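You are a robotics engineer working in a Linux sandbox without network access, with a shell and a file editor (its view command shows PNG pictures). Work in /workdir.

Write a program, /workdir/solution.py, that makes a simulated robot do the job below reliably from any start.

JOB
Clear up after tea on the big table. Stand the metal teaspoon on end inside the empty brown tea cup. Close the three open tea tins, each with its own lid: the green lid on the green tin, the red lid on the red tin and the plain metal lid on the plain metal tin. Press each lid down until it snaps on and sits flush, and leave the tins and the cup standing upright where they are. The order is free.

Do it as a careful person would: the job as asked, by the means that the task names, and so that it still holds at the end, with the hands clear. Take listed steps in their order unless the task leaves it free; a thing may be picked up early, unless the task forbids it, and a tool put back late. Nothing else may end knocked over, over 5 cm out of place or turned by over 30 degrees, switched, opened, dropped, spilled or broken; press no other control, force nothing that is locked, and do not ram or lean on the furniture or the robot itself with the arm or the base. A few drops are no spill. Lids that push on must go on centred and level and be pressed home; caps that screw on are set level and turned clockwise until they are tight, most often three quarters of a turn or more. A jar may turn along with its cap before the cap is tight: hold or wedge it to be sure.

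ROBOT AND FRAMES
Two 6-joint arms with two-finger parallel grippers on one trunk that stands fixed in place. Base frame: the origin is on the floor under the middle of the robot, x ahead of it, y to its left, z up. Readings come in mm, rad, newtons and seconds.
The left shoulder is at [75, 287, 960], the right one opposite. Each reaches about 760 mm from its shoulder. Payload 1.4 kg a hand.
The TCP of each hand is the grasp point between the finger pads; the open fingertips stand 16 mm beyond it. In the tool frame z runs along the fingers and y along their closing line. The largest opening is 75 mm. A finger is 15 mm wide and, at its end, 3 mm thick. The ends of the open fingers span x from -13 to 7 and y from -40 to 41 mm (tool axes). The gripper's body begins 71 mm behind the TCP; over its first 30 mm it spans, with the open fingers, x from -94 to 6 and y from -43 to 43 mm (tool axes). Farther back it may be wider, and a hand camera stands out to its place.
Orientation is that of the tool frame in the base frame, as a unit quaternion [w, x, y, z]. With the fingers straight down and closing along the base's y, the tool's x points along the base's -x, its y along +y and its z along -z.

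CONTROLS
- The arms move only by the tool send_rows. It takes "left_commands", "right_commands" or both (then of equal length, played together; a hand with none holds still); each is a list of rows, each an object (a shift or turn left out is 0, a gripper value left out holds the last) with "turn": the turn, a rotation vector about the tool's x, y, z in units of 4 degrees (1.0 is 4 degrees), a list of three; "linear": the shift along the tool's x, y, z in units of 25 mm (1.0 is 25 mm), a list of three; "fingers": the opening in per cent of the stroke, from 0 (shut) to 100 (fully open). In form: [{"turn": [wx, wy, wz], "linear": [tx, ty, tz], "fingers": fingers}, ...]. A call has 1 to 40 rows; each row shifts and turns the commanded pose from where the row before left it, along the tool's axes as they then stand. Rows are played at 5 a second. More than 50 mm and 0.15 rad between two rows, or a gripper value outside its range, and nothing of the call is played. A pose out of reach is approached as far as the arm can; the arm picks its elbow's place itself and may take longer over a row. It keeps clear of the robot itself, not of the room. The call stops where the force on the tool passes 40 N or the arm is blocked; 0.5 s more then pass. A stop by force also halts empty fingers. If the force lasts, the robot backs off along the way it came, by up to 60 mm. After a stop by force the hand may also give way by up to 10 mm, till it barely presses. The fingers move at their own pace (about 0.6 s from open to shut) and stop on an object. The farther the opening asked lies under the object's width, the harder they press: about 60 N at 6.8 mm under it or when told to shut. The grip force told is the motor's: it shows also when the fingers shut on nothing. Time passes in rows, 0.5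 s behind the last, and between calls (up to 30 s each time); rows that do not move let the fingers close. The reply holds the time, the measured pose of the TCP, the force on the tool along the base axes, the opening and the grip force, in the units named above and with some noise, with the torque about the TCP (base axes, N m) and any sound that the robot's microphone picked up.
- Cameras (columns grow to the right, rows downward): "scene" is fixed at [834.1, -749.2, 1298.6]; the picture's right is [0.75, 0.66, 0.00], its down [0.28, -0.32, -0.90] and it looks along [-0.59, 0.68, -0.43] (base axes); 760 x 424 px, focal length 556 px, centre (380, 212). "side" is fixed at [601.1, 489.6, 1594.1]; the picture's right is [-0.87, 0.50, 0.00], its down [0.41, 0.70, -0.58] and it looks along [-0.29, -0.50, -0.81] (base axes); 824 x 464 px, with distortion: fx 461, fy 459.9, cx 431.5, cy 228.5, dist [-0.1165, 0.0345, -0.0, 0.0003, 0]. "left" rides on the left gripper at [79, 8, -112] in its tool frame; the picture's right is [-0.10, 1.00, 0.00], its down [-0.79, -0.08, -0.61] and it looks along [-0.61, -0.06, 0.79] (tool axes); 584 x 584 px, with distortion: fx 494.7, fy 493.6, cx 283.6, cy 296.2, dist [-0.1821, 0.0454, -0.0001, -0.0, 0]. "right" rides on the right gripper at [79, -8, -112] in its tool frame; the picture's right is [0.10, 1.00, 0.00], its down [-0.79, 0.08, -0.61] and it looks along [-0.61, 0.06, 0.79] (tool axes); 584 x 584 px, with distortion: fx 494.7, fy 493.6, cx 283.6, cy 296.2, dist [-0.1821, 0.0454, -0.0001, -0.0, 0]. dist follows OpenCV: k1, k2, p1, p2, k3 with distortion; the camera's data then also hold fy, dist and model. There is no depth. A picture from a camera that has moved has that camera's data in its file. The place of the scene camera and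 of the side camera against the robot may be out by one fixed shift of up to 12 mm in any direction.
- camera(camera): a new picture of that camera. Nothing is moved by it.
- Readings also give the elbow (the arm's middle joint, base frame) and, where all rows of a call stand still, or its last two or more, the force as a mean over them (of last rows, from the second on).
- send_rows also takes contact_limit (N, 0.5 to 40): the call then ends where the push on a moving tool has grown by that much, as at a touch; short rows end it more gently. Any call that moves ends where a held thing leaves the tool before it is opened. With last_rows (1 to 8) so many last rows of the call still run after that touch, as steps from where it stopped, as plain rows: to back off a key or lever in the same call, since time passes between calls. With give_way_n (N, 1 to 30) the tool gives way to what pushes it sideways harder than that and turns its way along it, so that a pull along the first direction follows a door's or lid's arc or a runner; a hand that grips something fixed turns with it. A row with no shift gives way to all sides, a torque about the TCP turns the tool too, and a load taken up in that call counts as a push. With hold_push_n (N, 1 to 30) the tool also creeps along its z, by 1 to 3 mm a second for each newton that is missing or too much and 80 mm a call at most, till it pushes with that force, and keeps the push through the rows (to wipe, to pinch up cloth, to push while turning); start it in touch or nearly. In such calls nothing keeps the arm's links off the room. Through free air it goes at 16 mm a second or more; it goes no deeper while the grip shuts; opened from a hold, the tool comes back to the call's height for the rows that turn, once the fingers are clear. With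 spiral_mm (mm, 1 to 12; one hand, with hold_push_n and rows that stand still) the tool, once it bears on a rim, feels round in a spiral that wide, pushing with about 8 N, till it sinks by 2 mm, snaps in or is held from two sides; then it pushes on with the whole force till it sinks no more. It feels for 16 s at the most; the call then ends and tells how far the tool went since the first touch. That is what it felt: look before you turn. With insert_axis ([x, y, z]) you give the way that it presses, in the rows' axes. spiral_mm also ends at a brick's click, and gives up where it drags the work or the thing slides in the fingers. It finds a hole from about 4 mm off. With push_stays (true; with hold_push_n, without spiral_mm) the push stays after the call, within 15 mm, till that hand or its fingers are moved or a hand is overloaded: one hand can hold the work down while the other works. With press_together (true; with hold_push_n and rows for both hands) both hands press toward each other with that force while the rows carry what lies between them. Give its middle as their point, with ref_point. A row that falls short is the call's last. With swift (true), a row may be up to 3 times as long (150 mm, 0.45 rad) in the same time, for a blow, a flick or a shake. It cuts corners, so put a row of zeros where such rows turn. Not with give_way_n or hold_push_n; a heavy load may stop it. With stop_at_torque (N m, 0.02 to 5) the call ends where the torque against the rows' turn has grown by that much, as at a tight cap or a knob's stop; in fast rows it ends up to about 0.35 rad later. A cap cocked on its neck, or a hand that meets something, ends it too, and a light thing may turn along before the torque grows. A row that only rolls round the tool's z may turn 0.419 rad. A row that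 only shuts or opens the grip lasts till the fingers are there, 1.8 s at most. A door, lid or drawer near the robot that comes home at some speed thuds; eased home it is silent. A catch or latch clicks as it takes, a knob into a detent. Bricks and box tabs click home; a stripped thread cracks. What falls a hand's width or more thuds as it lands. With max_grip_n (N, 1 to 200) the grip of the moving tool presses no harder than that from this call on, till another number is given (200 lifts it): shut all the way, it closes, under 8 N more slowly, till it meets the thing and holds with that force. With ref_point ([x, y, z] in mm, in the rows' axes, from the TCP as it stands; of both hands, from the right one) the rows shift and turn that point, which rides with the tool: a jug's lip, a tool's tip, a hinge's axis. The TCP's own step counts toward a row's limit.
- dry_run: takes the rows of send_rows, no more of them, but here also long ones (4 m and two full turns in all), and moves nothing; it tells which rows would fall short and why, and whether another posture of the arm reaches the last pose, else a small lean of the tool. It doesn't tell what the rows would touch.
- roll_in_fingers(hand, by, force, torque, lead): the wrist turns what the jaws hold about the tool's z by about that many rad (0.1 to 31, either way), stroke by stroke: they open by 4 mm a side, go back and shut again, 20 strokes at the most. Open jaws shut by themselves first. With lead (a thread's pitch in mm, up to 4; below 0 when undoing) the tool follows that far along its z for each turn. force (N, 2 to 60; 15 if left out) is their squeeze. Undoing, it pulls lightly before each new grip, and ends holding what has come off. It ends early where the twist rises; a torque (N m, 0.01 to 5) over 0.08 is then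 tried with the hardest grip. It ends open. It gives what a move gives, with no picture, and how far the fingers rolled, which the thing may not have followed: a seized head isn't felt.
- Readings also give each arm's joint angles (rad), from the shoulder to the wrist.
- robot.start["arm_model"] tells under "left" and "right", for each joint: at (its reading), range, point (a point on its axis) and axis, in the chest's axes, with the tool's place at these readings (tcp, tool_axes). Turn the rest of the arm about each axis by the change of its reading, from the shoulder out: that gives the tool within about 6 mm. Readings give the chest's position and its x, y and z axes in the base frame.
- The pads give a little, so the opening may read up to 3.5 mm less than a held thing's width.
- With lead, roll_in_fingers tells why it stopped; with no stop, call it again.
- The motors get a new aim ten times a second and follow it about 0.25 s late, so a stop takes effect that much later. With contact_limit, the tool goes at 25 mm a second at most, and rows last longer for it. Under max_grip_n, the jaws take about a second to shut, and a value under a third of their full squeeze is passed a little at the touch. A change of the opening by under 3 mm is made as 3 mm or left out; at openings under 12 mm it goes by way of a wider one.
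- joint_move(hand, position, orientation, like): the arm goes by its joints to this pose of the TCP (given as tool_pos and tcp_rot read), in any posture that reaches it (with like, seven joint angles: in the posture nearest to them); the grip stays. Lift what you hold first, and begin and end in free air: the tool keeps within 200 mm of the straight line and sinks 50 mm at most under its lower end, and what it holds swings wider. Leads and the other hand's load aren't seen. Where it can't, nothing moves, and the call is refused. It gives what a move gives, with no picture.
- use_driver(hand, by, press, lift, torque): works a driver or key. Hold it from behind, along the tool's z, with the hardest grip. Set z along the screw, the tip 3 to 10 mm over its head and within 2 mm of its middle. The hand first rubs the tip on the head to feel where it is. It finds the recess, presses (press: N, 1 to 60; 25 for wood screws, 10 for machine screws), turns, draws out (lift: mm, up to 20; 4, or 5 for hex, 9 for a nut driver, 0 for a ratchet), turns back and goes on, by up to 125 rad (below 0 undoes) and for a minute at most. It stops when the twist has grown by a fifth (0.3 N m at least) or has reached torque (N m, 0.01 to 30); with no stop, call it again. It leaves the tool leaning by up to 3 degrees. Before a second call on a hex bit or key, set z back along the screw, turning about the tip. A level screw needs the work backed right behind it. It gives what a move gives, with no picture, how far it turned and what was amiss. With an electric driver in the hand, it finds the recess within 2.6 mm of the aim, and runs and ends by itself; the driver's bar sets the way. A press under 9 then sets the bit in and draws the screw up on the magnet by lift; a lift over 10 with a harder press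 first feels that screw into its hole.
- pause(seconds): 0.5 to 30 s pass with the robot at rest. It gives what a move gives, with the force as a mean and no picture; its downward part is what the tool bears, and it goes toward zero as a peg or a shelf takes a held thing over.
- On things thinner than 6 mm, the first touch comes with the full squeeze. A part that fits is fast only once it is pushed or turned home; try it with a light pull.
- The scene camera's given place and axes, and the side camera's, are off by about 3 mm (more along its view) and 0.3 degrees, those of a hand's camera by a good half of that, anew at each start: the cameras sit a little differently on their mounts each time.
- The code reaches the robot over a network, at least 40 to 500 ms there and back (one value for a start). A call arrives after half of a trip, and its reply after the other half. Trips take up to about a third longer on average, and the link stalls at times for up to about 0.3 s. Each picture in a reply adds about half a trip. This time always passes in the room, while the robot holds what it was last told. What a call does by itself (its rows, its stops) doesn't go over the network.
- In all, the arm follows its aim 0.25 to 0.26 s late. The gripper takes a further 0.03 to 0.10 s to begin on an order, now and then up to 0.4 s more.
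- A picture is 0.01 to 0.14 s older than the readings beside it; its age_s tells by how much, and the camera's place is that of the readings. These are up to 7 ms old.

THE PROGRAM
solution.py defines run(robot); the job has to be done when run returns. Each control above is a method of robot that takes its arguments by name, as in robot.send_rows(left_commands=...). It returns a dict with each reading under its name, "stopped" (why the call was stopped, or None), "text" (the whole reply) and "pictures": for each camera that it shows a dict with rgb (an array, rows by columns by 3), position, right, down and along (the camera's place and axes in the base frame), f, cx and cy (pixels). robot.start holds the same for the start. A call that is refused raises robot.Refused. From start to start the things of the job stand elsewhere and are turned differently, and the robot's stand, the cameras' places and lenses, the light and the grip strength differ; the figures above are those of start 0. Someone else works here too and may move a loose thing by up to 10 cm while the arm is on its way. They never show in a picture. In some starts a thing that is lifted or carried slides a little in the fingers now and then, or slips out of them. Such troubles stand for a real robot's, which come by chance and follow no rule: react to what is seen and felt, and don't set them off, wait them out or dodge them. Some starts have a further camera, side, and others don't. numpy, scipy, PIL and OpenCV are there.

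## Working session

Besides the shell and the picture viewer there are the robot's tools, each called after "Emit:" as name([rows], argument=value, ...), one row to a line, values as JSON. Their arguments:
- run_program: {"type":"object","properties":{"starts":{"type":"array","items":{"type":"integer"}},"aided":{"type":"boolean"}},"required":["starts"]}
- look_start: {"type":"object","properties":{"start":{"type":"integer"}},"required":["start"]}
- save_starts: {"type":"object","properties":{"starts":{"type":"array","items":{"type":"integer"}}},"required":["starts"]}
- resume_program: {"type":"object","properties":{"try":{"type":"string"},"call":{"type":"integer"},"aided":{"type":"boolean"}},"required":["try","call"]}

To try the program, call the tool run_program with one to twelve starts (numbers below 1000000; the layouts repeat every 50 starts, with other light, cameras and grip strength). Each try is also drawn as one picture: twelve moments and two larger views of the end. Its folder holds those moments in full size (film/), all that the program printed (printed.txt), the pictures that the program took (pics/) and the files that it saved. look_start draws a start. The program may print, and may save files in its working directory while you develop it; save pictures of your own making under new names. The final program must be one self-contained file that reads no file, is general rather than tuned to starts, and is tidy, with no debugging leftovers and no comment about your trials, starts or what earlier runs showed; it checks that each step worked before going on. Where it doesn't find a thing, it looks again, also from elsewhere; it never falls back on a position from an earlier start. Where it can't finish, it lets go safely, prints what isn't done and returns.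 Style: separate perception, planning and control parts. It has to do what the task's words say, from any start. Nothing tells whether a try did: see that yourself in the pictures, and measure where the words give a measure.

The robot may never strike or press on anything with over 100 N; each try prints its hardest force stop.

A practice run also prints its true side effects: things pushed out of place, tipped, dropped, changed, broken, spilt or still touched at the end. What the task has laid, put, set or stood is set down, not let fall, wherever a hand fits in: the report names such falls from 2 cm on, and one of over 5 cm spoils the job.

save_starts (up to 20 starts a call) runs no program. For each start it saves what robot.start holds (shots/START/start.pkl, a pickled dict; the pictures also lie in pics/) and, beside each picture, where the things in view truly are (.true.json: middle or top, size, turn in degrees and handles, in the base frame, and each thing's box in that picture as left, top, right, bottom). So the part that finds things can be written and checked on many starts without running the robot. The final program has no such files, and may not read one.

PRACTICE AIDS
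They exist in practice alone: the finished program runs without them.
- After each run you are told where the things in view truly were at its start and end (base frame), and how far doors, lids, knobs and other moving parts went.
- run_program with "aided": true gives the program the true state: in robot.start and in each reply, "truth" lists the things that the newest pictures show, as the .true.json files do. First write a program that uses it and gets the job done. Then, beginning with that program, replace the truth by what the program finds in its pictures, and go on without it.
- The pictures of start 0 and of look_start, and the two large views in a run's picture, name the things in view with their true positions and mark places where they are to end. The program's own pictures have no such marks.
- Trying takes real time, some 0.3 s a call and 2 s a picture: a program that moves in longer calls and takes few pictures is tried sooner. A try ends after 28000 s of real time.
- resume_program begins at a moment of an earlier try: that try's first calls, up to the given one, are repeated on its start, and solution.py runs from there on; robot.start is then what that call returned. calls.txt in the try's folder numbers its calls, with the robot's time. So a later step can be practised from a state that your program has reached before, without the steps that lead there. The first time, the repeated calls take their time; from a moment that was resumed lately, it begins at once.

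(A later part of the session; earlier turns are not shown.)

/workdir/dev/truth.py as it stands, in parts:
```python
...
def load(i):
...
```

View /workdir/pics/a.png

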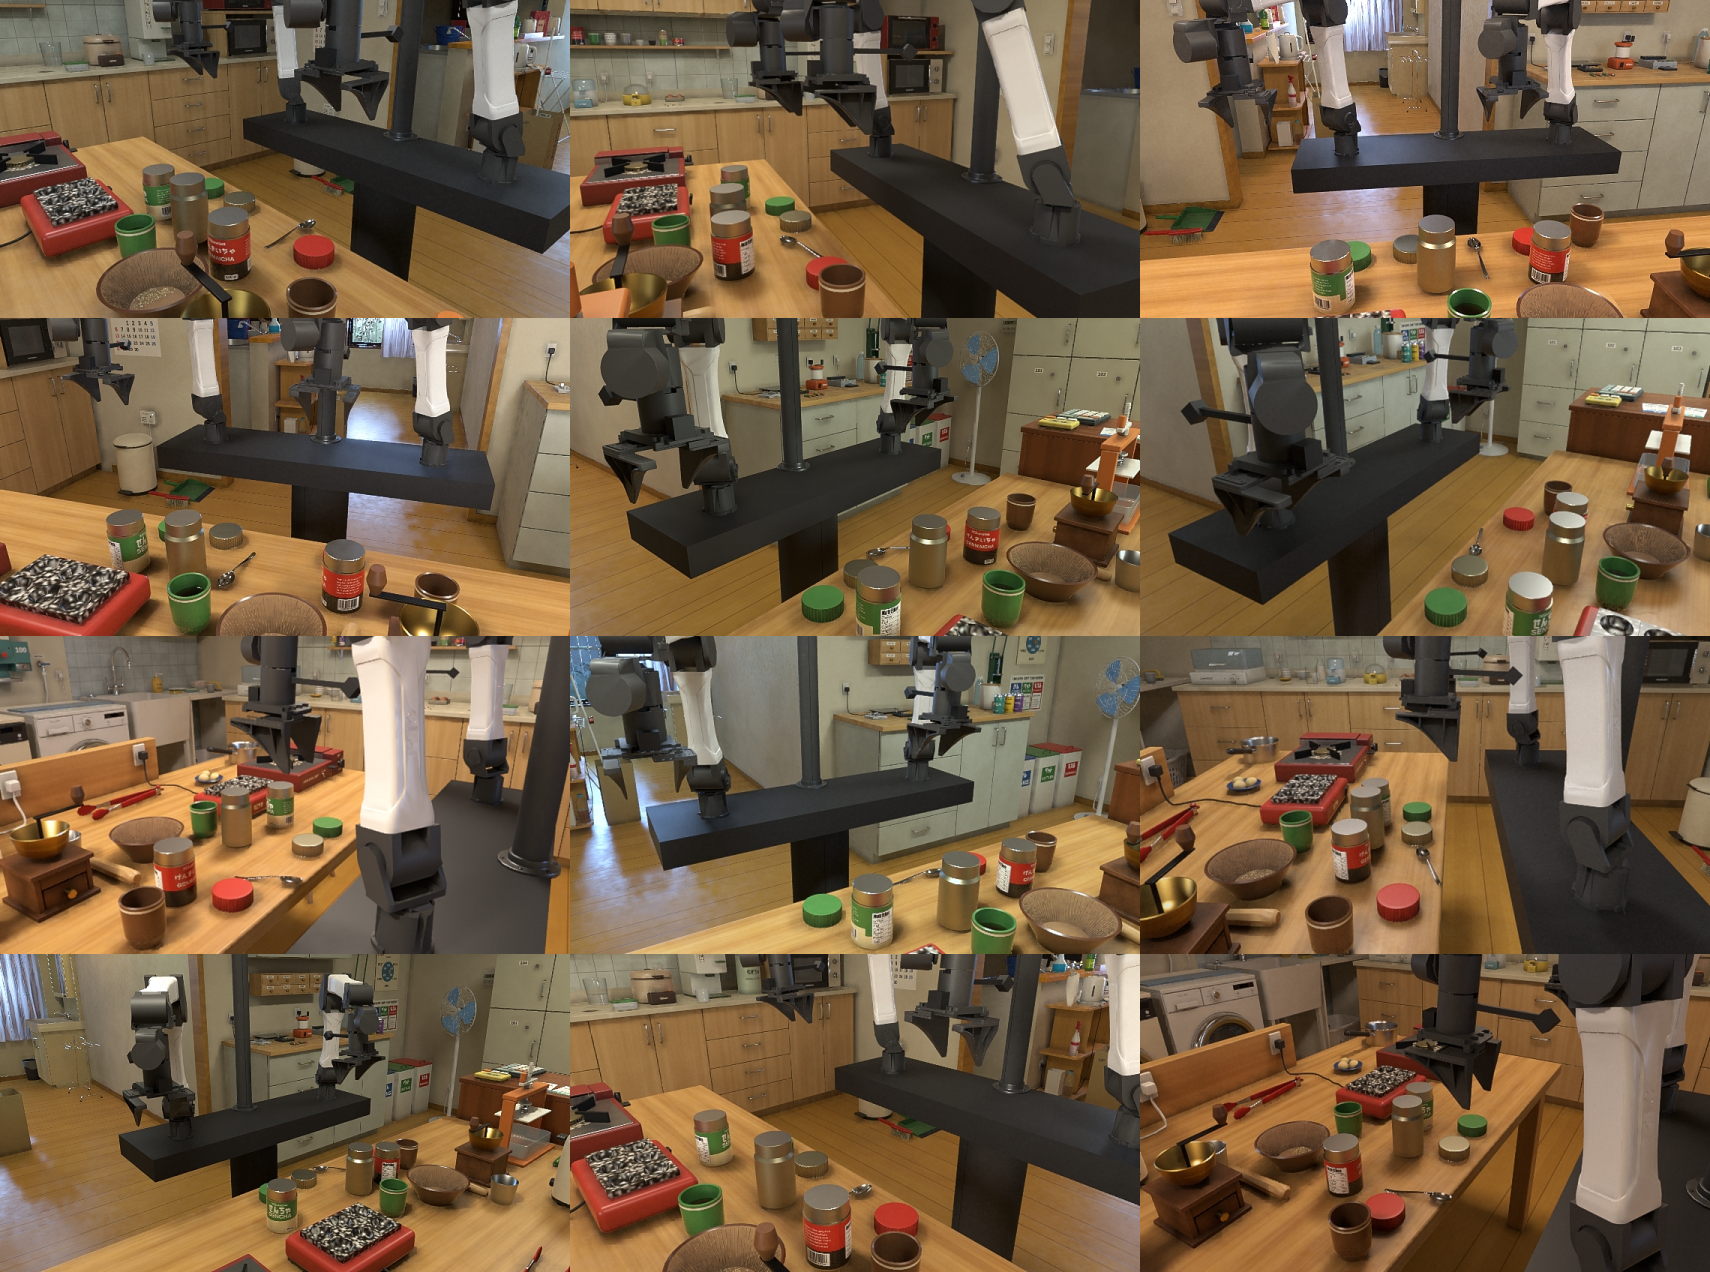

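```bash
cd /workdir; cat > dev/base0.py <<'E'
import numpy as np, cv2, pickle, time
from scipy.spatial.transform import Rotation as Rot
np.set_printoptions(precision=2, suppress=True, linewidth=200)
def q2R(q): return Rot.from_quat([q[1],q[2],q[3],q[0]]).as_matrix()
def rv(R): return Rot.from_matrix(R).as_rotvec()
def ex(v): return Rot.from_rotvec(v).as_matrix()
def pose_R(yaw,pitch):
    yaw,pitch=np.radians([yaw,pitch])
    return ex([0,0,yaw])@ex([0,-pitch,0])@np.diag([-1.,1,-1])
LOG=[]
class Arm:
    def __init__(s,robot,name):
        s.robot=robot; s.n=name; s.upd(robot.start); s.cp=s.p.copy(); s.cR=s.R.copy()
    def upd(s,r,tag=''):
        n=s.n; s.r=r
        s.p=np.array(r[n+'_tool_pos'],float); s.R=q2R(r[n+'_tcp_rot']); s.F=np.array(r[n+'_force']); s.w=r[n+'_grip_width']
        s.q=np.array(r[n+'_joint angles'])
    def rows(s,p,R,step=30,ang=0.12,f=None,n=None):
        n=n or max(1,int(np.ceil(max(np.linalg.norm(p-s.cp)/step,np.linalg.norm(rv(s.cR.T@R))/ang))))
        w=rv(s.cR.T@R)/n; d=(p-s.cp)/n; Rc=s.cR; out=[]
        for i in range(n):
            row={'linear':(Rc.T@d/25).tolist(),'turn':(np.degrees(w)/4).tolist()}
            if f is not None: row['fingers']=f
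            out.append(row); Rc=Rc@ex(w)
        s.cp=np.array(p,float); s.cR=R
        return out
    def send(s,rows,tag='',**k):
        r=s.robot.send_rows(**{s.n+'_commands':rows},**k); s.upd(r); s.show(tag); return r
    def show(s,tag):
        r=s.r
        LOG.append(dict(tag=tag,arm=s.n,cp=s.cp.copy(),cR=s.cR.copy(),r={k:v for k,v in r.items()}))
        print(f"{tag:10s} t={r['time_s']:.1f} cmd{s.cp} err{s.p-s.cp} rot{np.degrees(rv(s.R@s.cR.T))} F{s.F} w={s.w} g={r[s.n+'_grip_force']}", r['stopped'] or '', list(r.get('pictures',{})))
    def go(s,p,R=None,tag='',step=30,ang=.12,f=None,n=None,hold=0,**k):
        R=s.cR if R is None else R
        return s.send(s.rows(np.array(p,float),R,step,ang,f,n)+[{'linear':[0,0,0]}]*hold,tag,**k)
    def look(s,tag='',cam=None):
        r=s.robot.camera(camera=cam or s.n)
        LOG.append(dict(tag=tag,arm=s.n,cp=s.cp.copy(),cR=s.cR.copy(),r={k:v for k,v in r.items()}))
        return r
def dump(): pickle.dump(LOG,open('log.pkl','wb'))
def truth(robot,name):
    t=robot.start['truth']
    return sorted([x for x in t if x['name']==name],key=lambda x:x['centre'][1])
E
cat > dev/e1.py <<'E'
def run(robot):
    print(type(robot.start['truth']), str(robot.start['truth'])[:300])
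    A=Arm(robot,'right')
    try:
        r=A.go(A.cp,tag='zero')
        print(r['text']); print(r.keys())
        A.go(A.cp,tag='zero')
        L=np.array([400,-290,754.])
        A.go([320,-290,900],pose_R(0,35),'pre')
        r=A.look('pre'); print(r['text']); print(r.keys())
        A.go(A.cp,tag='zero')
        A.go(A.cp,tag='zero',hold=4)
        for ax in range(3):
            for d in [1,1,1,1,1,-1,-1,-1,-1,-1,-1,-1,-1,1,1,1]:
                A.go(A.cp+np.eye(3)[ax]*d,tag=f'ax{ax} {d}')
        A.go([330,-290,800],pose_R(0,35),'low')
        A.look('low')
        A.go([440,-261,900],pose_R(0,35),'tin')
        A.go([540,-261,890],pose_R(0,35),'tin')
        A.look('tin')
        A.look('tin','scene')
    finally: dump()
E
cat dev/base0.py dev/e1.py > solution.py
```

```text
(no output)
```

Emit:
run_program(starts=[0], aided=true)

```text
start 0: the program ran to its end; ended at 65 s after 60 calls; force stops 0; side effects: none; picture: runs/003_start0/film.png
truly, at the start (base frame, mm): tea caddy middle [542.0, -261.0, 794.0], turned -133.0 degrees; tea caddy middle [521.0, 68.0, 794.0], turned 67.0 degrees; tea tin middle [540.0, -119.0, 805.0], turned -172.0 degrees; teaspoon middle [438.0, -45.0, 747.0], turned 91.0 degrees; brown tea cup middle [484.0, 301.0, 779.0], turned -99.0 degrees; tea caddy lid middle [400.0, 90.0, 754.0], turned 90.0 degrees; tea caddy lid middle [400.0, -290.0, 754.0], turned 90.0 degrees; tea tin lid middle [390.0, -170.0, 754.0], turned 90.0 degrees
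truly, at the end (base frame, mm): tea caddy middle [542.0, -261.0, 794.0], turned -133.0 degrees; tea caddy middle [521.0, 68.0, 794.0], turned 67.0 degrees; tea tin middle [540.0, -119.0, 805.0], turned -172.0 degrees; teaspoon middle [438.0, -45.0, 747.0], turned 91.0 degrees; brown tea cup middle [484.0, 301.0, 779.0], turned -99.0 degrees; tea caddy lid middle [400.0, -290.0, 754.0], turned 90.0 degrees; takoyaki griddle switch middle [611.0, -390.0, 770.0], turned to -0.0 degrees (shut 0.0, open 20.0); takoyaki griddle middle [700.0, -320.0, 775.0], turned -90.0 degrees; tea tin lid middle [390.0, -170.0, 754.0], turned 90.0 degrees; green tea cup middle [650.0, -110.0, 779.0], turned 90.0 degrees; tea caddy lid middle [400.0, 90.0, 754.0], turned 90.0 degrees; sesame mortar middle [680.0, 40.0, 772.0], turned 90.0 degrees; pestle middle [680.0, 146.0, 753.0], turned 91.0 degrees
truly, parts that move: takoyaki griddle switch turns from 0 (shut) to 20 (open) degrees: -0 at the start, -0 to -0 on the way, -0 at the end
g=0.0  []
ax1 1      t=39.9 cmd[ 320. -291.  900.] err[ 0.3 -1.8  0.2] rot[-0.22 -0.17 -0.07] F[-0.1  0.  -0.2] w=75.0 g=0.1  []
ax1 1      t=40.9 cmd[ 320. -290.  900.] err[ 0.4 -1.3 -0.1] rot[-0.14 -0.17  0.07] F[0.2 0.8 0.4] w=75.0 g=0.0  []
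ax2 1      t=42.0 cmd[ 320. -290.  901.] err[-0.1 -0.8 -1.3] rot[-0.14 -0.02  0.07] F[ 0.4 -1.6 -1. ] w=75.0 g=0.2  []
ax2 1      t=43.0 cmd[ 320. -290.  902.] err[-0.4 -1.2 -2.4] rot[-0.14  0.09  0.07] F[ 0.3 -0.2 -1.2] w=75.0 g=0.1  []
ax2 1      t=44.1 cmd[ 320. -290.  903.] err[-0.7 -1.  -3.3] rot[-0.14  0.2   0.07] F[-0.6 -1.8 -2. ] w=75.0 g=0.0  []
ax2 1      t=45.1 cmd[ 320. -290.  904.] err[-0.4 -1.2 -3.2] rot[-0.14  0.2   0.07] F[-0.9 -0.3 -2.4] w=75.0 g=0.1  []
ax2 1      t=46.2 cmd[ 320. -290.  905.] err[-1.3 -1.  -3.9] rot[-0.14  0.45  0.07] F[-0.4 -0.2 -1.7] w=75.0 g=0.1  []
ax2 -1     t=47.2 cmd[ 320. -290.  904.] err[-1.2 -0.9 -2.5] rot[-0.18  0.31  0.18] F[ 1.2 -1.5 -2.2] w=75.0 g=0.0  []
ax2 -1     t=48.3 cmd[ 320. -290.  903.] err[-1.2 -0.9 -1.5] rot[-0.18  0.31  0.18] F[ 0.9 -0.5  0.5] w=75.0 g=0.1  []
ax2 -1     t=49.3 cmd[ 320. -290.  902.] err[-0.7 -1.2 -0.5] rot[-0.14  0.2   0.07] F[-0.2  0.1  1.4] w=75.0 g=0.1  []
ax2 -1     t=50.4 cmd[ 320. -290.  901.] err[-0.3 -0.9  0.6] rot[-0.14  0.09  0.07] F[-0.2 -1.5  0.9] w=75.0 g=0.1  []
ax2 -1     t=51.5 cmd[ 320. -290.  900.] err[ 0.6 -0.7  1.8] rot[-0.18 -0.17  0.18] F[ 0.  -1.4  1.1] w=75.0 g=0.1  []
ax2 -1     t=52.5 cmd[ 320. -290.  899.] err[ 1.1 -0.8  2.5] rot[-0.14 -0.17  0.07] F[-0.3 -0.9  2.2] w=75.0 g=0.0  []
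ax2 -1     t=53.5 cmd[ 320. -290.  898.] err[ 0.6 -0.6  2.8] rot[-0.18 -0.17  0.18] F[-0.2 -0.9  1.9] w=75.0 g=0.0  []
ax2 -1     t=54.6 cmd[ 320. -290.  897.] err[ 1.3 -0.9  2.6] rot[-0.14 -0.17  0.07] F[-0.3 -0.7  2.3] w=75.0 g=0.0  []
ax2 1      t=55.6 cmd[ 320. -290.  898.] err[ 1.3 -1.   1.6] rot[-0.14 -0.17  0.07] F[0.9 0.  0. ] w=75.0 g=0.1  []
ax2 1      t=56.6 cmd[ 320. -290.  899.] err[ 1.1 -1.   0.5] rot[-0.14 -0.02  0.07] F[ 1.1 -0.4 -0.3] w=75.0 g=0.0  []
ax2 1      t=57.7 cmd[ 320. -290.  900.] err[ 0.6 -0.9 -0.8] rot[-0.14 -0.02  0.07] F[ 1.3  0.7 -1.6] w=75.0 g=0.0  []
low        t=59.3 cmd[ 330. -290.  800.] err[ 1.4 -1.4  1.6] rot[-0.11 -0.17 -0.03] F[0.2 0.9 3.9] w=75.0 g=0.1  []
tin        t=61.8 cmd[ 440. -261.  900.] err[-2.4 -1.8 -1.8] rot[ 0.04 -0.28  0.25] F[-4.3 -2.1 -0.6] w=75.0 g=0.1  []
tin        t=63.5 cmd[ 540. -261.  890.] err[-1.1  2.4  1.7] rot[-0.18 -0.38 -0.18] F[-8.5 -1.2 -0.9] w=75.0 g=0.1  []
```

```bash
cd /workdir; ls runs/003_start0 runs/003_start0/pics; head -c 7000 runs/003_start0/printed.txt | cut -c1-170; head -5 runs/003_start0/calls.txt | cut -c1-200
```

```text
runs/003_start0:
calls.txt
film
film.png
log.pkl
pics
printed.txt
solution.py

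runs/003_start0/pics:
000_left.json
000_left.png
000_right.json
000_right.png
000_scene.json
000_scene.png
000_side.json
000_side.png
004_right.json
004_right.png
067_right.json
067_right.png
070_right.json
070_right.png
071_scene.json
071_scene.png
<class 'list'> [{'name': 'tea caddy', 'centre': [542.0, -261.0, 794.0], 'size': [72.0, 72.0, 109.0], 'yaw': -133.0, 'tilt': 0, 'foot_top_z': [740.0, 849.0]}, {'name': 'te
zero       t=0.9 cmd[ 239.5 -487.6 1008. ] err[-0.1 -0.1  0. ] rot[0. 0. 0.] F[-0.1 -0.2  0.4] w=75.0 g=0.1  []
time_s: 0.9
left_tool_pos: [254.9, 100.5, 1008.7]
left_tcp_rot: [0.002, 0.001, 1.0, 0.003]
left_force: [-0.2, 0.2, -0.9]
left_mean force: [0.19, 0.02, -0.3]
left_moment: [0.0, 0.03, 0.04]
left_grip_width: 75.0
left_grip_force: 0.1
left_joint angles: [0.7, 0.155, 0.0, 1.543, 1.445, 1.578, 0.698]
left_elbow: [106.0, 260.9, 1220.9]
right_tool_pos: [239.4, -487.7, 1008.0]
right_tcp_rot: [-0.001, 0.002, 1.0, -0.004]
right_force: [-0.1, -0.2, 0.4]
right_mean force: [0.43, -0.06, -0.08]
right_moment: [-0.02, 0.01, 0.01]
right_grip_width: 75.0
right_grip_force: 0.1
right_joint angles: [-0.695, 0.075, 0.0, 1.637, 1.426, 1.58, -0.691]
right_elbow: [91.1, -325.0, 1223.0]
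right joints allow a turn about the tool's z of: [2.967, -1.396]
chest position: [0.2, 0.0, 959.9]
chest axes: [[1.0, 0.0, 0.0], [0.0, 1.0, 0.0], [0.0, 0.0, 1.0]]
dict_keys(['stopped', 'text', 'time_s', 'left_tool_pos', 'left_tcp_rot', 'left_force', 'left_mean force', 'left_moment', 'left_grip_width', 'left_grip_force', 'left_joint
zero       t=2.0 cmd[ 239.5 -487.6 1008. ] err[-0.1 -0.1  0. ] rot[0. 0. 0.] F[1.  0.4 0. ] w=75.0 g=0.1  []
pre        t=4.5 cmd[ 320. -290.  900.] err[ 2.  -0.3  0.7] rot[-0.07  0.09  0.22] F[ 1.2 -2.   2.5] w=75.0 g=0.1  []
taken
dict_keys(['stopped', 'text', 'taken', 'truth', 'pictures'])
zero       t=6.0 cmd[ 320. -290.  900.] err[1.9 0.1 0.7] rot[-0.07  0.09  0.22] F[ 0.4 -0.7  1.4] w=75.0 g=0.0  []
zero       t=7.8 cmd[ 320. -290.  900.] err[1.9 0.1 0.6] rot[-0.07  0.09  0.22] F[ 0.4 -1.4  0.6] w=75.0 g=0.0  []
ax0 1      t=8.9 cmd[ 321. -290.  900.] err[ 0.9 -0.2  0.6] rot[-0.03  0.09  0.11] F[-0.6 -0.3  0.1] w=75.0 g=0.1  []
ax0 1      t=9.9 cmd[ 322. -290.  900.] err[ 0.  -0.4  0.6] rot[-0.03  0.09  0.11] F[ 0.1 -0.4  0.7] w=75.0 g=0.0  []
ax0 1      t=10.9 cmd[ 323. -290.  900.] err[-0.3  0.1  0.8] rot[-0.07 -0.17  0.22] F[-1.3 -0.7  0.8] w=75.0 g=0.0  []
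ax0 1      t=11.9 cmd[ 324. -290.  900.] err[-1.  -0.2 -0.6] rot[-0.03  0.2   0.11] F[-0.3 -1.2  1.4] w=75.0 g=0.0  []
ax0 1      t=13.0 cmd[ 325. -290.  900.] err[-2.2  0.1 -1.4] rot[-0.03  0.31  0.11] F[-3.5 -2.1 -1.2] w=75.0 g=0.0  []
ax0 -1     t=14.0 cmd[ 324. -290.  900.] err[-1.3  0.  -1.5] rot[-0.03  0.45  0.11] F[-0.5 -0.6  0.5] w=75.0 g=0.0  []
ax0 -1     t=15.0 cmd[ 323. -290.  900.] err[-0.3 -0.1 -1.4] rot[-0.03  0.31  0.11] F[ 1.7 -0.5 -0.2] w=75.0 g=0.0  []
ax0 -1     t=16.1 cmd[ 322. -290.  900.] err[ 0.9 -0.3 -0.3] rot[-0.11  0.09 -0.03] F[2.2 0.  1.4] w=75.0 g=0.1  []
ax0 -1     t=17.1 cmd[ 321. -290.  900.] err[ 2.2 -0.5  0.9] rot[-0.14 -0.17  0.07] F[ 3.2 -0.3  0.6] w=75.0 g=0.0  []
ax0 -1     t=18.1 cmd[ 320. -290.  900.] err[ 2.6 -0.4  1.6] rot[-0.14 -0.38  0.07] F[ 2.9 -1.   2.3] w=75.0 g=0.0  []
ax0 -1     t=19.1 cmd[ 319. -290.  900.] err[ 2.2 -1.   1.3] rot[-0.11 -0.38 -0.03] F[4.3 0.4 1.1] w=75.0 g=0.1  []
ax0 -1     t=20.2 cmd[ 318. -290.  900.] err[ 3.1 -0.8  1.3] rot[-0.11 -0.38 -0.03] F[ 2.5 -0.2 -0.5] w=75.0 g=0.1  []
ax0 -1     t=21.2 cmd[ 317. -290.  900.] err[ 3.6 -0.2  1.2] rot[-0.03 -0.53  0.11] F[2.2 0.5 0.8] w=75.0 g=0.1  []
ax0 1      t=22.2 cmd[ 318. -290.  900.] err[ 2.6 -0.2  1.2] rot[-0.03 -0.53  0.11] F[2.6 0.9 0. ] w=75.0 g=0.1  []
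ax0 1      t=23.3 cmd[ 319. -290.  900.] err[ 1.7 -0.5  1.2] rot[-0.14 -0.38  0.07] F[-1.7  0.3  0.6] w=75.0 g=0.1  []
ax0 1      t=24.3 cmd[ 320. -290.  900.] err[ 0.4 -0.6  0.3] rot[-0.14 -0.17  0.07] F[-2.1  0.3  0.1] w=75.0 g=0.0  []
ax1 1      t=25.3 cmd[ 320. -289.  900.] err[ 0.4 -1.3  0.3] rot[-0.03 -0.17  0.11] F[-1.3 -1.2 -1.1] w=75.0 g=0.1  []
ax1 1      t=26.4 cmd[ 320. -288.  900.] err[ 0.4 -0.9  0.1] rot[-0.03 -0.17  0.11] F[-1.8 -1.1  0.2] w=75.0 g=0.0  []
ax1 1      t=27.4 cmd[ 320. -287.  900.] err[ 0.2 -0.8 -0.2] rot[-0.07 -0.06  0.22] F[-1.  -0.9 -0.5] w=75.0 g=0.0  []
ax1 1      t=28.5 cmd[ 320. -286.  900.] err[ 0.1 -0.7  0. ] rot[-0.07 -0.06  0.22] F[-1.  -0.6 -0.1] w=75.0 g=0.0  []
ax1 1      t=29.5 cmd[ 320. -285.  900.] err[ 0.3 -0.5 -0.1] rot[-0.03 -0.17  0.11] F[-1.5 -2.8  0. ] w=75.0 g=0.1  []
ax1 -1     t=30.6 cmd[ 320. -286.  900.] err[ 0.3  0.2 -0.1] rot[-0.07 -0.17  0.22] F[ 0.2 -0.3 -0.8] w=75.0 g=0.1  []
ax1 -1     t=31.6 cmd[ 320. -287.  900.] err[0.1 0.3 0. ] rot[ 0.   -0.17  0.  ] F[-1.1  1.7 -0.5] w=75.0 g=0.0  []
ax1 -1     t=32.7 cmd[ 320. -288.  900.] err[0.1 1.1 0. ] rot[ 0.03 -0.17 -0.11] F[-0.9  0.7  0.1] w=75.0 g=0.1  []
ax1 -1     t=33.7 cmd[ 320. -289.  900.] err[ 0.4  0.3 -0.2] rot[-0.18 -0.17 -0.18] F[-1.8  1.3  0. ] w=75.0 g=0.1  []
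ax1 -1     t=34.7 cmd[ 320. -290.  900.] err[ 0.2  0.3 -0.1] rot[-0.18 -0.17 -0.18] F[-0.5  0.2  0.2] w=75.0 g=0.1  []
ax1 -1     t=35.7 cmd[ 320. -291.  900.] err[ 0.3 -0.1 -0.1] rot[-0.26 -0.17 -0.32] F[-0.8  0.9 -1.2] w=75.0 g=0.1  []
ax1 -1     t=36.9 cmd[ 320. -292.  900.] err[ 0.6 -0.3  0.1] rot[-0.26 -0.17 -0.32] F[-0.5  1.8 -0.9] w=75.0 g=0.0  []
ax1 -1     t=37.9 cmd[ 320. -293.  900.] err[ 0.5 -1.   0. ] rot[-0.26 -0.17 -0.32] F[-0.6  2.2  0. ] w=75.0 g=0.0  []
ax1 1      t=38.9 cmd[ 320. -292.  900.] err[ 0.5 -1.6  0. ] rot[-0.29 -0.17 -0.21] F[ 0.8 -0.5 -0.1] w=75.0 g=0.0  []
ax1 1      t=39.9 cmd[ 320. -291.  900.] err[ 0.3 -1.8  0.2] rot[-0.22 -0.17 -0.07] F[-0.1  0.  -0.2] w=75.0 g=0.1  []
ax1 1      t=40.9 cmd[ 320. -290.  900.] err[ 0.4 -1.3 -0.1] rot[-0.14 -0.17  0.07] F[0.2 0.8 0.4] w=75.0 g=0.0  []
ax2 1      t=42.0 cmd[ 320. -290.  901.] err[-0.1 -0.8 -1.3] rot[-0.14 -0.02  0.07] F[ 0.4 -1.6 -1. ] w=75.0 g=0.2  []
ax2 1      t=43.0 cmd[ 320. -290.  902.] err[-0.4 -1.2 -2.4] rot[-0.14  0.09  0.07] F[ 0.3 -0.2 -1.2] w=75.0 g=0.1  []
ax2 1      t=44.1 cmd[ 320. -290.  903.] err[-0.7 -1.  -3.3] rot[-0.14  0.2   0.07] F[-0.6 -1.8 -2. ] w=75.0 g=0.0  []
ax2 1      t=45.1 cmd[ 320. -290.  904.] err[-0.4 -1.2 -3.2] rot[-0.14  0.2   0.07] F[-0.9 -0.3 -2.4] w=75.0 g=0.1  []
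ax2 1      t=46.2 cmd[ 320. -290.  905.] err[-1.3 -1.  -3.9] rot[-0.14  0.45  0.07] F[-0.4 -0.2 -1.7] w=75.0 g=0.1  []
ax2 -1     t=47.2 cmd[ 320. -290.  904.] err[-1.2 -0.9 -2.5] rot[-0.18  0.31  0.18] F[ 1.2 -1.5 -2.2] w=75.0 g=0.0  []
ax2 -1     t=48.3 cmd[ 320. -290.  903.] err[-1.2 -0.9 -1.5] rot[-0.18  0.31  0.18] F[ 0.9 -0.5  0.5] w=75.0 g=0.1  []
ax2 -1     t=49.3 cmd[ 320. -290.  902.] err[-0.7 -1.2 -0.5] rot[-0.14  0.2   0.07] F[-0.2  0.1  1.4] w=75.0 g=0.1  []
ax2 -1     t=50.4
1 0.9 s send_rows
2 2.0 s send_rows
3 4.5 s send_rows
4 4.8 s camera
5 6.0 s send_rows
```

```bash
cd /workdir; python3 -c "
import cv2,numpy as np
d='runs/003_start0/pics/'
ims=[cv2.imread(d+n+'.png') for n in ['004_right','067_right','070_right']]
cv2.imwrite('pics/a.png',np.hstack(ims))
"
```

```text
(no output)
```

View /workdir/pics/a.png

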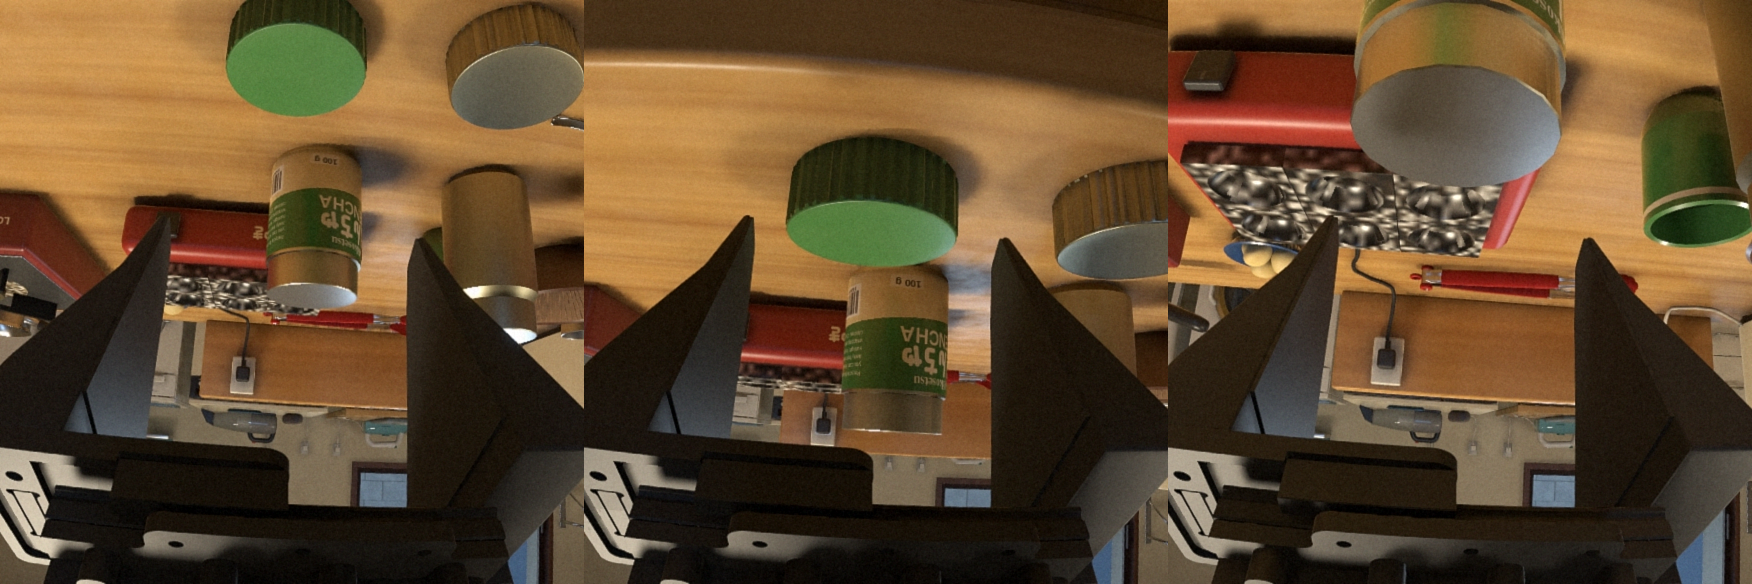

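View /workdir/runs/003_start0/pics/071_scene.png

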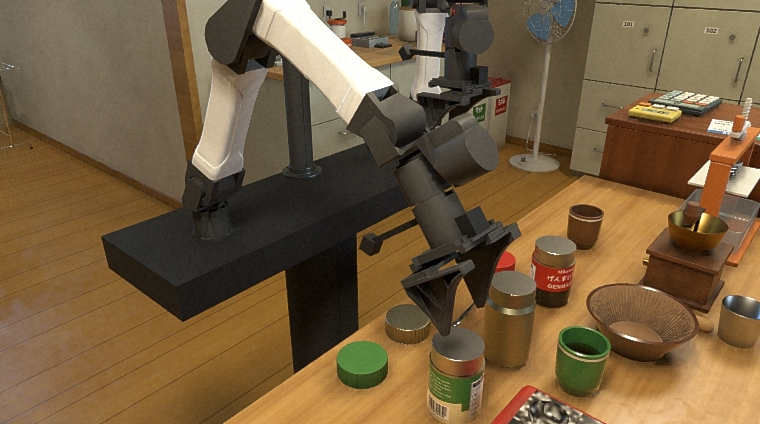

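```bash
cd /workdir; cat > dev/kin.py <<'E'
class Kinematics:
    """Closed-form model of one arm, measured out of robot.start['arm_model']."""

    def __init__(self, model, chest):
        used = [0, 1, 3, 4, 5, 6]
        at = np.array(model["at"])[used]
        pts = np.array(model["point"])[used] + chest
        axes = np.array(model["axis"])[used]
        tool = np.array(model["tool_axes"]).T
        self.limits = np.array(model["range"])[used]
        self.foot = np.array([pts[0, 0], pts[0, 1], pts[1, 2]])
        self.crank = np.linalg.norm(pts[1, :2] - pts[0, :2])
        self.upper = np.linalg.norm(pts[2] - pts[1])
        self.fore = np.linalg.norm(pts[3] - pts[2])
        wrist = pts[4] + axes[4] * ((pts[3] - pts[4]) @ axes[4])
        self.neck = np.linalg.norm(wrist - pts[3])
        self.wrist_to_tcp = tool.T @ (np.array(model["tcp"]) + chest - wrist)
        self.sign = np.ones(6)
        self.zero = np.zeros(6)
        own = self.inverse(np.array(model["tcp"]) + chest, tool)[0]
        self.sign = np.sign(np.sum(self.frames(own)[2] * axes, axis=1))
        self.zero = at - self.sign * own
        self.limits = np.sort((self.limits - self.zero[:, None]) * self.sign[:, None], axis=1)

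    def frames(self, q):
        """TCP position and axes, joint axes, and points on them."""
        turn = rot_z(q[0])
        side = turn[:, 1]
        pitch = np.cumsum(q[1:4])
        link = [turn @ [np.sin(a), 0.0, np.cos(a)] for a in pitch]
        shoulder = self.foot + self.crank * turn[:, 0]
        elbow = shoulder + self.upper * link[0]
        knuckle = elbow + self.fore * link[1]
        wrist = knuckle + self.neck * link[2]
        hand = turn @ rot_y(pitch[2])
        tool = hand @ rot_x(q[4]) @ rot_z(q[5])
        axes = np.array([UP, side, side, side, hand[:, 0], tool[:, 2]])
        points = np.array([self.foot, shoulder, elbow, knuckle, wrist, wrist])
        return wrist + tool @ self.wrist_to_tcp, tool, axes, points

    def inverse(self, pos, tool):
        """Joint angles for a pose, and the room (rad) left to the nearest limit."""
        wrist = pos - tool @ self.wrist_to_tcp - self.foot
        yaw = np.arctan2(wrist[1], wrist[0])
        local = rot_z(-yaw) @ tool
        pitch = np.arctan2(local[0, 2], local[2, 2]) % (2 * np.pi)
        swing = -np.arcsin(np.clip(local[1, 2], -1, 1))
        rest = rot_x(-swing) @ rot_y(-pitch) @ local
        out = np.hypot(*wrist[:2]) - self.crank - self.neck * np.sin(pitch)
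        high = wrist[2] - self.neck * np.cos(pitch)
        cosine = (out ** 2 + high ** 2 - self.upper ** 2 - self.fore ** 2) / (2 * self.upper * self.fore)
        bend = np.arccos(np.clip(cosine, -1, 1))
        lift = np.arctan2(out, high) - np.arctan2(self.fore * np.sin(bend), self.upper + self.fore * np.cos(bend))
        q = np.array([yaw, lift, bend, pitch - lift - bend, swing, np.arctan2(rest[1, 0], rest[0, 0])])
        room = min(np.min(q - self.limits[:, 0]), np.min(self.limits[:, 1] - q), bend - 0.25)
        return q, room - max(0.0, cosine - 1)

    def jacobian(self, q):
        pos, _, axes, points = self.frames(q)
        return np.vstack([np.cross(axes, pos - points).T, axes.T])
E
cat > dev/geo.py <<'E'
UP = np.array([0.0, 0.0, 1.0])
def rot_x(a):
    c, s = np.cos(a), np.sin(a)
    return np.array([[1, 0, 0], [0, c, -s], [0, s, c]])
def rot_y(a):
    c, s = np.cos(a), np.sin(a)
    return np.array([[c, 0, s], [0, 1, 0], [-s, 0, c]])
def rot_z(a):
    c, s = np.cos(a), np.sin(a)
    return np.array([[c, -s, 0], [s, c, 0], [0, 0, 1]])
E
cat > dev/t2.py <<'E'
exec(open('dev/base0.py').read()+open('dev/geo.py').read()+open('dev/kin.py').read())
s=pickle.load(open('shots/0/start.pkl','rb'))
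for n in ['left','right']:
    K=Kinematics(s['arm_model'][n],np.array(s['chest position']))
    print(K.__dict__)
L=pickle.load(open('runs/003_start0/log.pkl','rb'))
for e in L:
    r=e['r']
    if 'time_s' not in r: continue
    qc,room=K.inverse(e['cp'],e['cR'])
    qm=(np.array(r['right_joint angles'])[[0,1,3,4,5,6]]-K.zero)*K.sign
    qp,_=K.inverse(np.array(r['right_tool_pos']),q2R(r['right_tcp_rot']))
    print(e['tag'].ljust(7),np.round(qc*1000).astype(int),np.round((qm-qc)*1000,1),np.round((qp-qm)*1000,1))
E
python3 dev/t2.py
```

```text
{'limits': array([[-3.02,  2.58],
       [-1.54,  2.06],
       [-0.21,  2.81],
       [-1.3 ,  1.78],
       [-1.54,  1.54],
       [-2.06,  2.06]]), 'foot': array([ 60.2, 300. , 959.9]), 'crank': np.float64(20.012496096189484), 'upper': np.float64(263.9730478666336), 'fore': np.float64(252.18915519902913), 'neck': np.float64(73.95655765532278), 'wrist_to_tcp': array([ 43.93,  -0.08, 166.28]), 'sign': array([-1.,  1.,  1.,  1., -1., -1.]), 'zero': array([-0.  , -0.  ,  0.24, -0.24,  1.57,  0.  ])}
{'limits': array([[-2.58,  3.02],
       [-1.54,  2.06],
       [-0.2 ,  2.81],
       [-1.3 ,  1.78],
       [-1.54,  1.54],
       [-2.06,  2.06]]), 'foot': array([  60.2, -300. ,  959.9]), 'crank': np.float64(20.024984394500798), 'upper': np.float64(264.03344485121585), 'fore': np.float64(252.29641297489746), 'neck': np.float64(73.99824738559964), 'wrist_to_tcp': array([ 44.11,  -0.02, 166.27]), 'sign': array([1., 1., 1., 1., 1., 1.]), 'zero': array([-0.  ,  0.  ,  0.24, -0.24,  1.57, -0.  ])}
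zero    [-695   75 1396 1666    7 -691] [-0.1 -0.5  0.9 -0.5  1.8 -0.1] [-0.4  0.4 -0.9  0.5 -1.8 -0.4]
zero    [-695   75 1396 1666    7 -691] [-0.1 -0.5  0.9 -0.5  1.8 -0.1] [-0.4  0.4 -0.9  0.5 -1.8 -0.4]
pre     [  50 -389 2291  629   29   41] [-2.7 10.2 -9.2 -0.4 -2.4 -5.7] [ 0.5 -0.6 -0.   1.4 -0.1  0.1]
zero    [  50 -389 2291  629   29   41] [-0.7 10.2 -9.2 -0.4 -0.4 -3.7] [ 0.5 -1.   0.2  1.6 -0.9 -0.3]
zero    [  50 -389 2291  629   29   41] [-0.7 10.2 -9.2 -0.4 -0.4 -3.7] [ 0.5 -0.8  0.5  1.1 -0.9 -0.3]
ax0 1   [  50 -385 2288  627   28   41] [-0.5  5.4 -6.4  1.6 -2.3 -3.5] [-0.9 -0.9  0.6  1.1  0.9  0.5]
ax0 1   [  49 -380 2286  625   28   40] [-2.2  0.7 -3.6  3.5 -2.2 -3.3] [ 0.1 -0.4  0.3  0.9  0.3 -0.3]
ax0 1   [  49 -375 2283  623   28   40] [ 0.  -2.  -0.8  2.5 -0.  -3.1] [ 0.5 -3.2  1.8 -1.1 -0.8 -0.4]
ax0 1   [  49 -370 2280  622   28   40] [ 0.3  0.3  2.   0.4  0.1 -2.9] [-1.2 -1.  -0.4  2.2 -1.4  0.3]
ax0 1   [  49 -366 2277  620   28   40] [ 2.5 -1.4  4.8  2.3  1.3 -1.7] [-1.8 -1.9  0.8  0.7 -1.7  0.5]
ax0 -1  [  49 -370 2280  622   28   40] [ 0.3  3.3  2.   0.4  0.1 -2.9] [-0.3  0.  -0.9  3.1 -1.1  1.1]
ax0 -1  [  49 -375 2283  623   28   40] [ 0.   7.  -0.8 -1.5 -0.  -2.1] [-0.7 -1.4  1.1  0.9 -1.2 -0.3]
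ax0 -1  [  49 -380 2286  625   28   40] [-2.2  7.7 -3.6 -3.5 -0.2 -2.3] [ 2.2 -1.6  0.6  1.9  2.   1.6]
ax0 -1  [  50 -385 2288  627   28   41] [-0.5  7.4 -4.4 -5.4 -0.3 -2.5] [-0.8 -1.1 -1.9  2.5  1.  -1.2]
ax0 -1  [  50 -389 2291  629   29   41] [-2.7  5.2 -6.2 -7.4 -0.4 -2.7] [ 2.  -1.4  0.1  3.   1.6 -0.6]
ax0 -1  [  50 -394 2294  631   29   41] [-5.   2.9 -2.9 -7.4 -0.6 -3.9] [ 1.4 -0.7 -0.9  2.3  0.7  0.2]
ax0 -1  [  50 -399 2297  633   29   41] [-3.2  7.7 -5.7 -9.5 -0.7 -4.1] [ 0.4 -1.1 -0.7  2.5  1.3  1. ]
ax0 -1  [  51 -404 2299  635   29   42] [ -1.5   9.5  -5.4 -11.6  -0.9  -3.3] [-0.2 -2.5  0.4  0.3 -0.3 -0.2]
ax0 1   [  50 -399 2297  633   29   41] [-1.2  4.7 -2.7 -9.5 -0.7 -3.1] [-0.2 -2.5  0.4  0.3 -0.3 -0.2]
ax0 1   [  50 -394 2294  631   29   41] [-3.  -0.1  0.1 -7.4 -0.6 -2.9] [ 1.9  0.2 -2.3  2.8  1.6 -0.7]
ax0 1   [  50 -389 2291  629   29   41] [-0.7  0.2  2.8 -3.4 -0.4 -2.7] [-0.6 -1.4 -2.1  1.1  1.1 -1. ]
ax1 1   [  55 -389 2291  629   31   45] [-3.7 -0.1  3.  -5.4 -3.3 -6.7] [-2.8 -1.4 -2.1  3.  -0.9 -0.6]
ax1 1   [  60 -389 2291  629   34   49] [-3.6 -0.4  1.2 -5.5 -3.1 -6.8] [-0.9 -0.7  0.3  2.   0.1  1.1]
ax1 1   [  65 -388 2291  629   37   53] [-3.6 -0.7  1.4 -5.5 -4.  -7.9] [-0.5  0.8 -0.2  3.   0.4  0.6]
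ax1 1   [  70 -388 2290  629   40   57] [-3.6 -1.1  1.7 -5.5 -3.8 -6. ] [-0.   0.4 -0.8  4.2  0.6 -0.9]
ax1 1   [  75 -388 2290  629   43   61] [-1.5 -1.5  1.9 -5.6 -2.7 -5. ] [-1.   0.3  0.5  1.4  0.8  0.9]
ax1 -1  [  70 -388 2290  629   40   57] [ 2.4 -1.1  1.7 -5.5  0.2 -1. ] [-1.5  0.1  0.5  1.3 -0.7 -2.3]
ax1 -1  [  65 -388 2291  629   37   53] [ 1.4 -0.7  1.4 -5.5  1.   1.1] [ 0.2 -1.3  1.   2.3  0.1  0.1]
ax1 -1  [  60 -389 2291  629   34   49] [ 6.4 -0.4  1.2 -5.5  3.9  5.2] [-0.7 -1.3  1.   2.3  0.1  1.3]
ax1 -1  [  55 -389 2291  629   31   45] [ 4.3 -0.1  1.  -3.4  6.7  6.3] [ 0.7  0.1  1.  -1.1  0.7 -1.6]
ax1 -1  [  50 -389 2291  629   29   41] [ 6.3  0.2  0.8 -5.4  7.6  6.3] [-1.2 -1.3  1.4  1.7 -0.1 -1.6]
ax1 -1  [  45 -390 2291  629   26   37] [ 4.3  0.4  0.7 -5.4  7.4  5.4] [ 0.6 -1.1  1.3  1.6  2.4  0.5]
ax1 -1  [  40 -390 2292  629   23   33] [ 4.2  0.7  0.5 -3.4  8.3  4.5] [-0.5 -0.3  0.  -0.1  0.9  0.5]
ax1 -1  [  35 -390 2292  629   20   29] [-1.8  0.8  0.4 -5.3  4.1  1.6] [ 2.1 -1.   0.9  1.5  3.1  0.6]
ax1 1   [  40 -390 2292  629   23   33] [-2.8  0.7  0.5 -5.4  3.3 -2.5] [ 0.  -0.9  0.9  1.5  1.6  0.3]
ax1 1   [  45 -390 2291  629   26   37] [-6.7  0.4  0.7 -3.4  0.4 -6.6] [ 1.2 -2.1  0.7  0.8  0.3  0.8]
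ax1 1   [  50 -389 2291  629   29   41] [-4.7  0.2  0.8 -3.4 -0.4 -5.7] [-0.1 -0.9  1.3 -0.9 -0.9 -0.9]
ax2 1   [  50 -391 2288  634   29   41] [-2.7  1.8  4.1 -7.3 -0.4 -5.7] [ 0.4 -0.6  0.9  0.8  0.4  1.2]
ax2 1   [  50 -392 2285  639   29   41] [ -2.7   3.4   7.3 -10.1  -0.4  -5.7] [-1.6 -0.3  0.3  0.9 -0.8 -0.3]
ax2 1   [  50 -394 2281  644   29   41] [ -2.7   5.    9.6 -11.   -0.4  -5.7] [-0.6 -0.1 -0.1 -0.  -0.3  0.5]
ax2 1   [  50 -396 2278  649   29   41] [ -4.7   6.5   8.9 -10.8  -0.4  -5.7] [ 0.3 -0.5 -0.4 -0.3 -0.9 -0.3]
ax2 1   [  50 -397 2275  654   29   41] [ -2.7   8.   10.2 -10.6  -0.4  -5.7] [-0.6 -1.3 -1.1  2.6 -0.5  0.6]
ax2 -1  [  50 -396 2278  649   29   41] [-2.7  4.5  6.9 -5.8 -0.4 -5.7] [-0.1 -1.7 -0.3  1.7 -0.7 -0.9]
ax2 -1  [  50 -394 2281  644   29   41] [-2.7  3.   3.6 -1.  -0.4 -5.7] [-0.1 -1.7 -0.3  1.7 -0.7 -0.9]
ax2 -1  [  50 -392 2285  639   29   41] [-2.7  1.4  0.3  1.9 -0.4 -5.7] [-1.6 -1.1  0.1  0.7 -0.8 -0.3]
ax2 -1  [  50 -391 2288  634   29   41] [-2.7 -0.2 -2.9  5.7 -0.4 -5.7] [-0.1 -1.   0.4 -0.6  0.1  0.9]
ax2 -1  [  50 -389 2291  629   29   41] [-2.7 -1.8 -6.2  4.6 -0.4 -5.7] [ 0.7 -0.9  1.5 -0.1  0.1 -0.5]
ax2 -1  [  50 -388 2294  624   29   41] [-2.7 -1.5 -9.4  6.5 -0.4 -5.7] [ 0.2 -0.1  1.1  0.5  0.4  1. ]
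ax2 -1  [  50 -386 2298  620   29   41] [-0.7 -3.2 -8.6  7.4 -0.4 -3.7] [-0.8 -1.3  0.7  2.1  0.4 -2. ]
ax2 -1  [  50 -384 2301  615   29   41] [-2.7  0.1 -8.8  4.3 -0.4 -5.7] [-0.3 -1.  -0.3  2.8  0.1  0.6]
ax2 1   [  50 -386 2298  620   29   41] [-2.7  1.8 -5.6  0.4 -0.4 -5.7] [-0.8 -1.1 -0.3  1.8 -0.2  0.2]
ax2 1   [  50 -388 2294  624   29   41] [-2.7  3.5 -2.4 -4.5 -0.4 -5.7] [-0.9  0.4 -1.8  4.4 -0.3  0.2]
ax2 1   [  50 -389 2291  629   29   41] [-2.7  3.2  0.8 -5.4 -0.4 -5.7] [-0.3  0.5  0.5 -0.1  0.1  0.7]
low     [  48  -12 2509   34   27   39] [-3.3 -2.4 -4.3  2.4  0.9 -3.7] [-1.9 -1.5 -0.4  3.3 -1.9 -1.2]
tin     [ 121  110 1868  556   69   99] [ -3.9  -9.4  20.8 -17.6  -3.2  -6.1] [-1.6 -0.5  0.3  1.  -2.7 -2. ]
tin     [  93  478 1424  630   53   76] [  6.7 -10.2  11.8  -8.5   8.2   8.4] [ 1.1  0.8 -2.   2.1  1.3 -1.6]
```

```bash
cd /workdir; cat > dev/e2.py <<'E'
def run(robot):
    A=Arm(robot,'right'); B=Arm(robot,'left')
    def view(X,P,yaw,pitch,back,up,tag):
        R=pose_R(yaw,pitch); f=np.array([np.cos(np.radians(yaw)),np.sin(np.radians(yaw)),0])
        X.go(np.array(P)-f*back+[0,0,up],R,tag,hold=2); X.look(tag)
    try:
        A.go([300,-350,950],pose_R(0,20))
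        view(A,[400,-290,768],0,35,30,40,'glid')
        view(A,[400,-290,768],0,20,10,40,'glid')
        view(A,[390,-170,768],20,35,30,50,'mlid')
        view(A,[390,-170,768],20,20,10,40,'mlid')
        A.go([400,-200,930],pose_R(20,35))
        view(A,[540,-119,871],20,35,30,30,'mtin')
        view(A,[540,-119,871],20,35,90,0,'mtin')
        view(A,[540,-119,871],20,35,90,-60,'mtin')
        A.go([400,-200,900],pose_R(0,35))
        view(A,[542,-261,849],0,35,60,10,'gtin')
        view(A,[542,-261,849],0,35,90,-40,'gtin')
        A.go([300,-450,980],pose_R(0,20))
        B.go([300,150,950],pose_R(-20,20))
        view(B,[400,90,768],-30,35,30,40,'rlid')
        view(B,[438,-45,747],-40,20,10,60,'spoon')
        view(B,[438,-45,747],-90,30,10,60,'spoon')
        view(B,[438,-45,747],-10,30,30,40,'spoon')
        B.go([400,100,930],pose_R(-20,35))
        view(B,[521,68,849],-25,35,30,30,'rtin')
        B.go([420,200,930],pose_R(0,20))
        view(B,[484,301,818],0,15,10,50,'cup')
        view(B,[484,301,818],0,35,70,10,'cup')
        B.go([420,300,930],pose_R(0,20))
        view(B,[484,301,818],-90,-30,0,60,'cup')
    finally: dump()
E
cat dev/base0.py dev/e2.py > solution.py
```

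```text
(no output)
```

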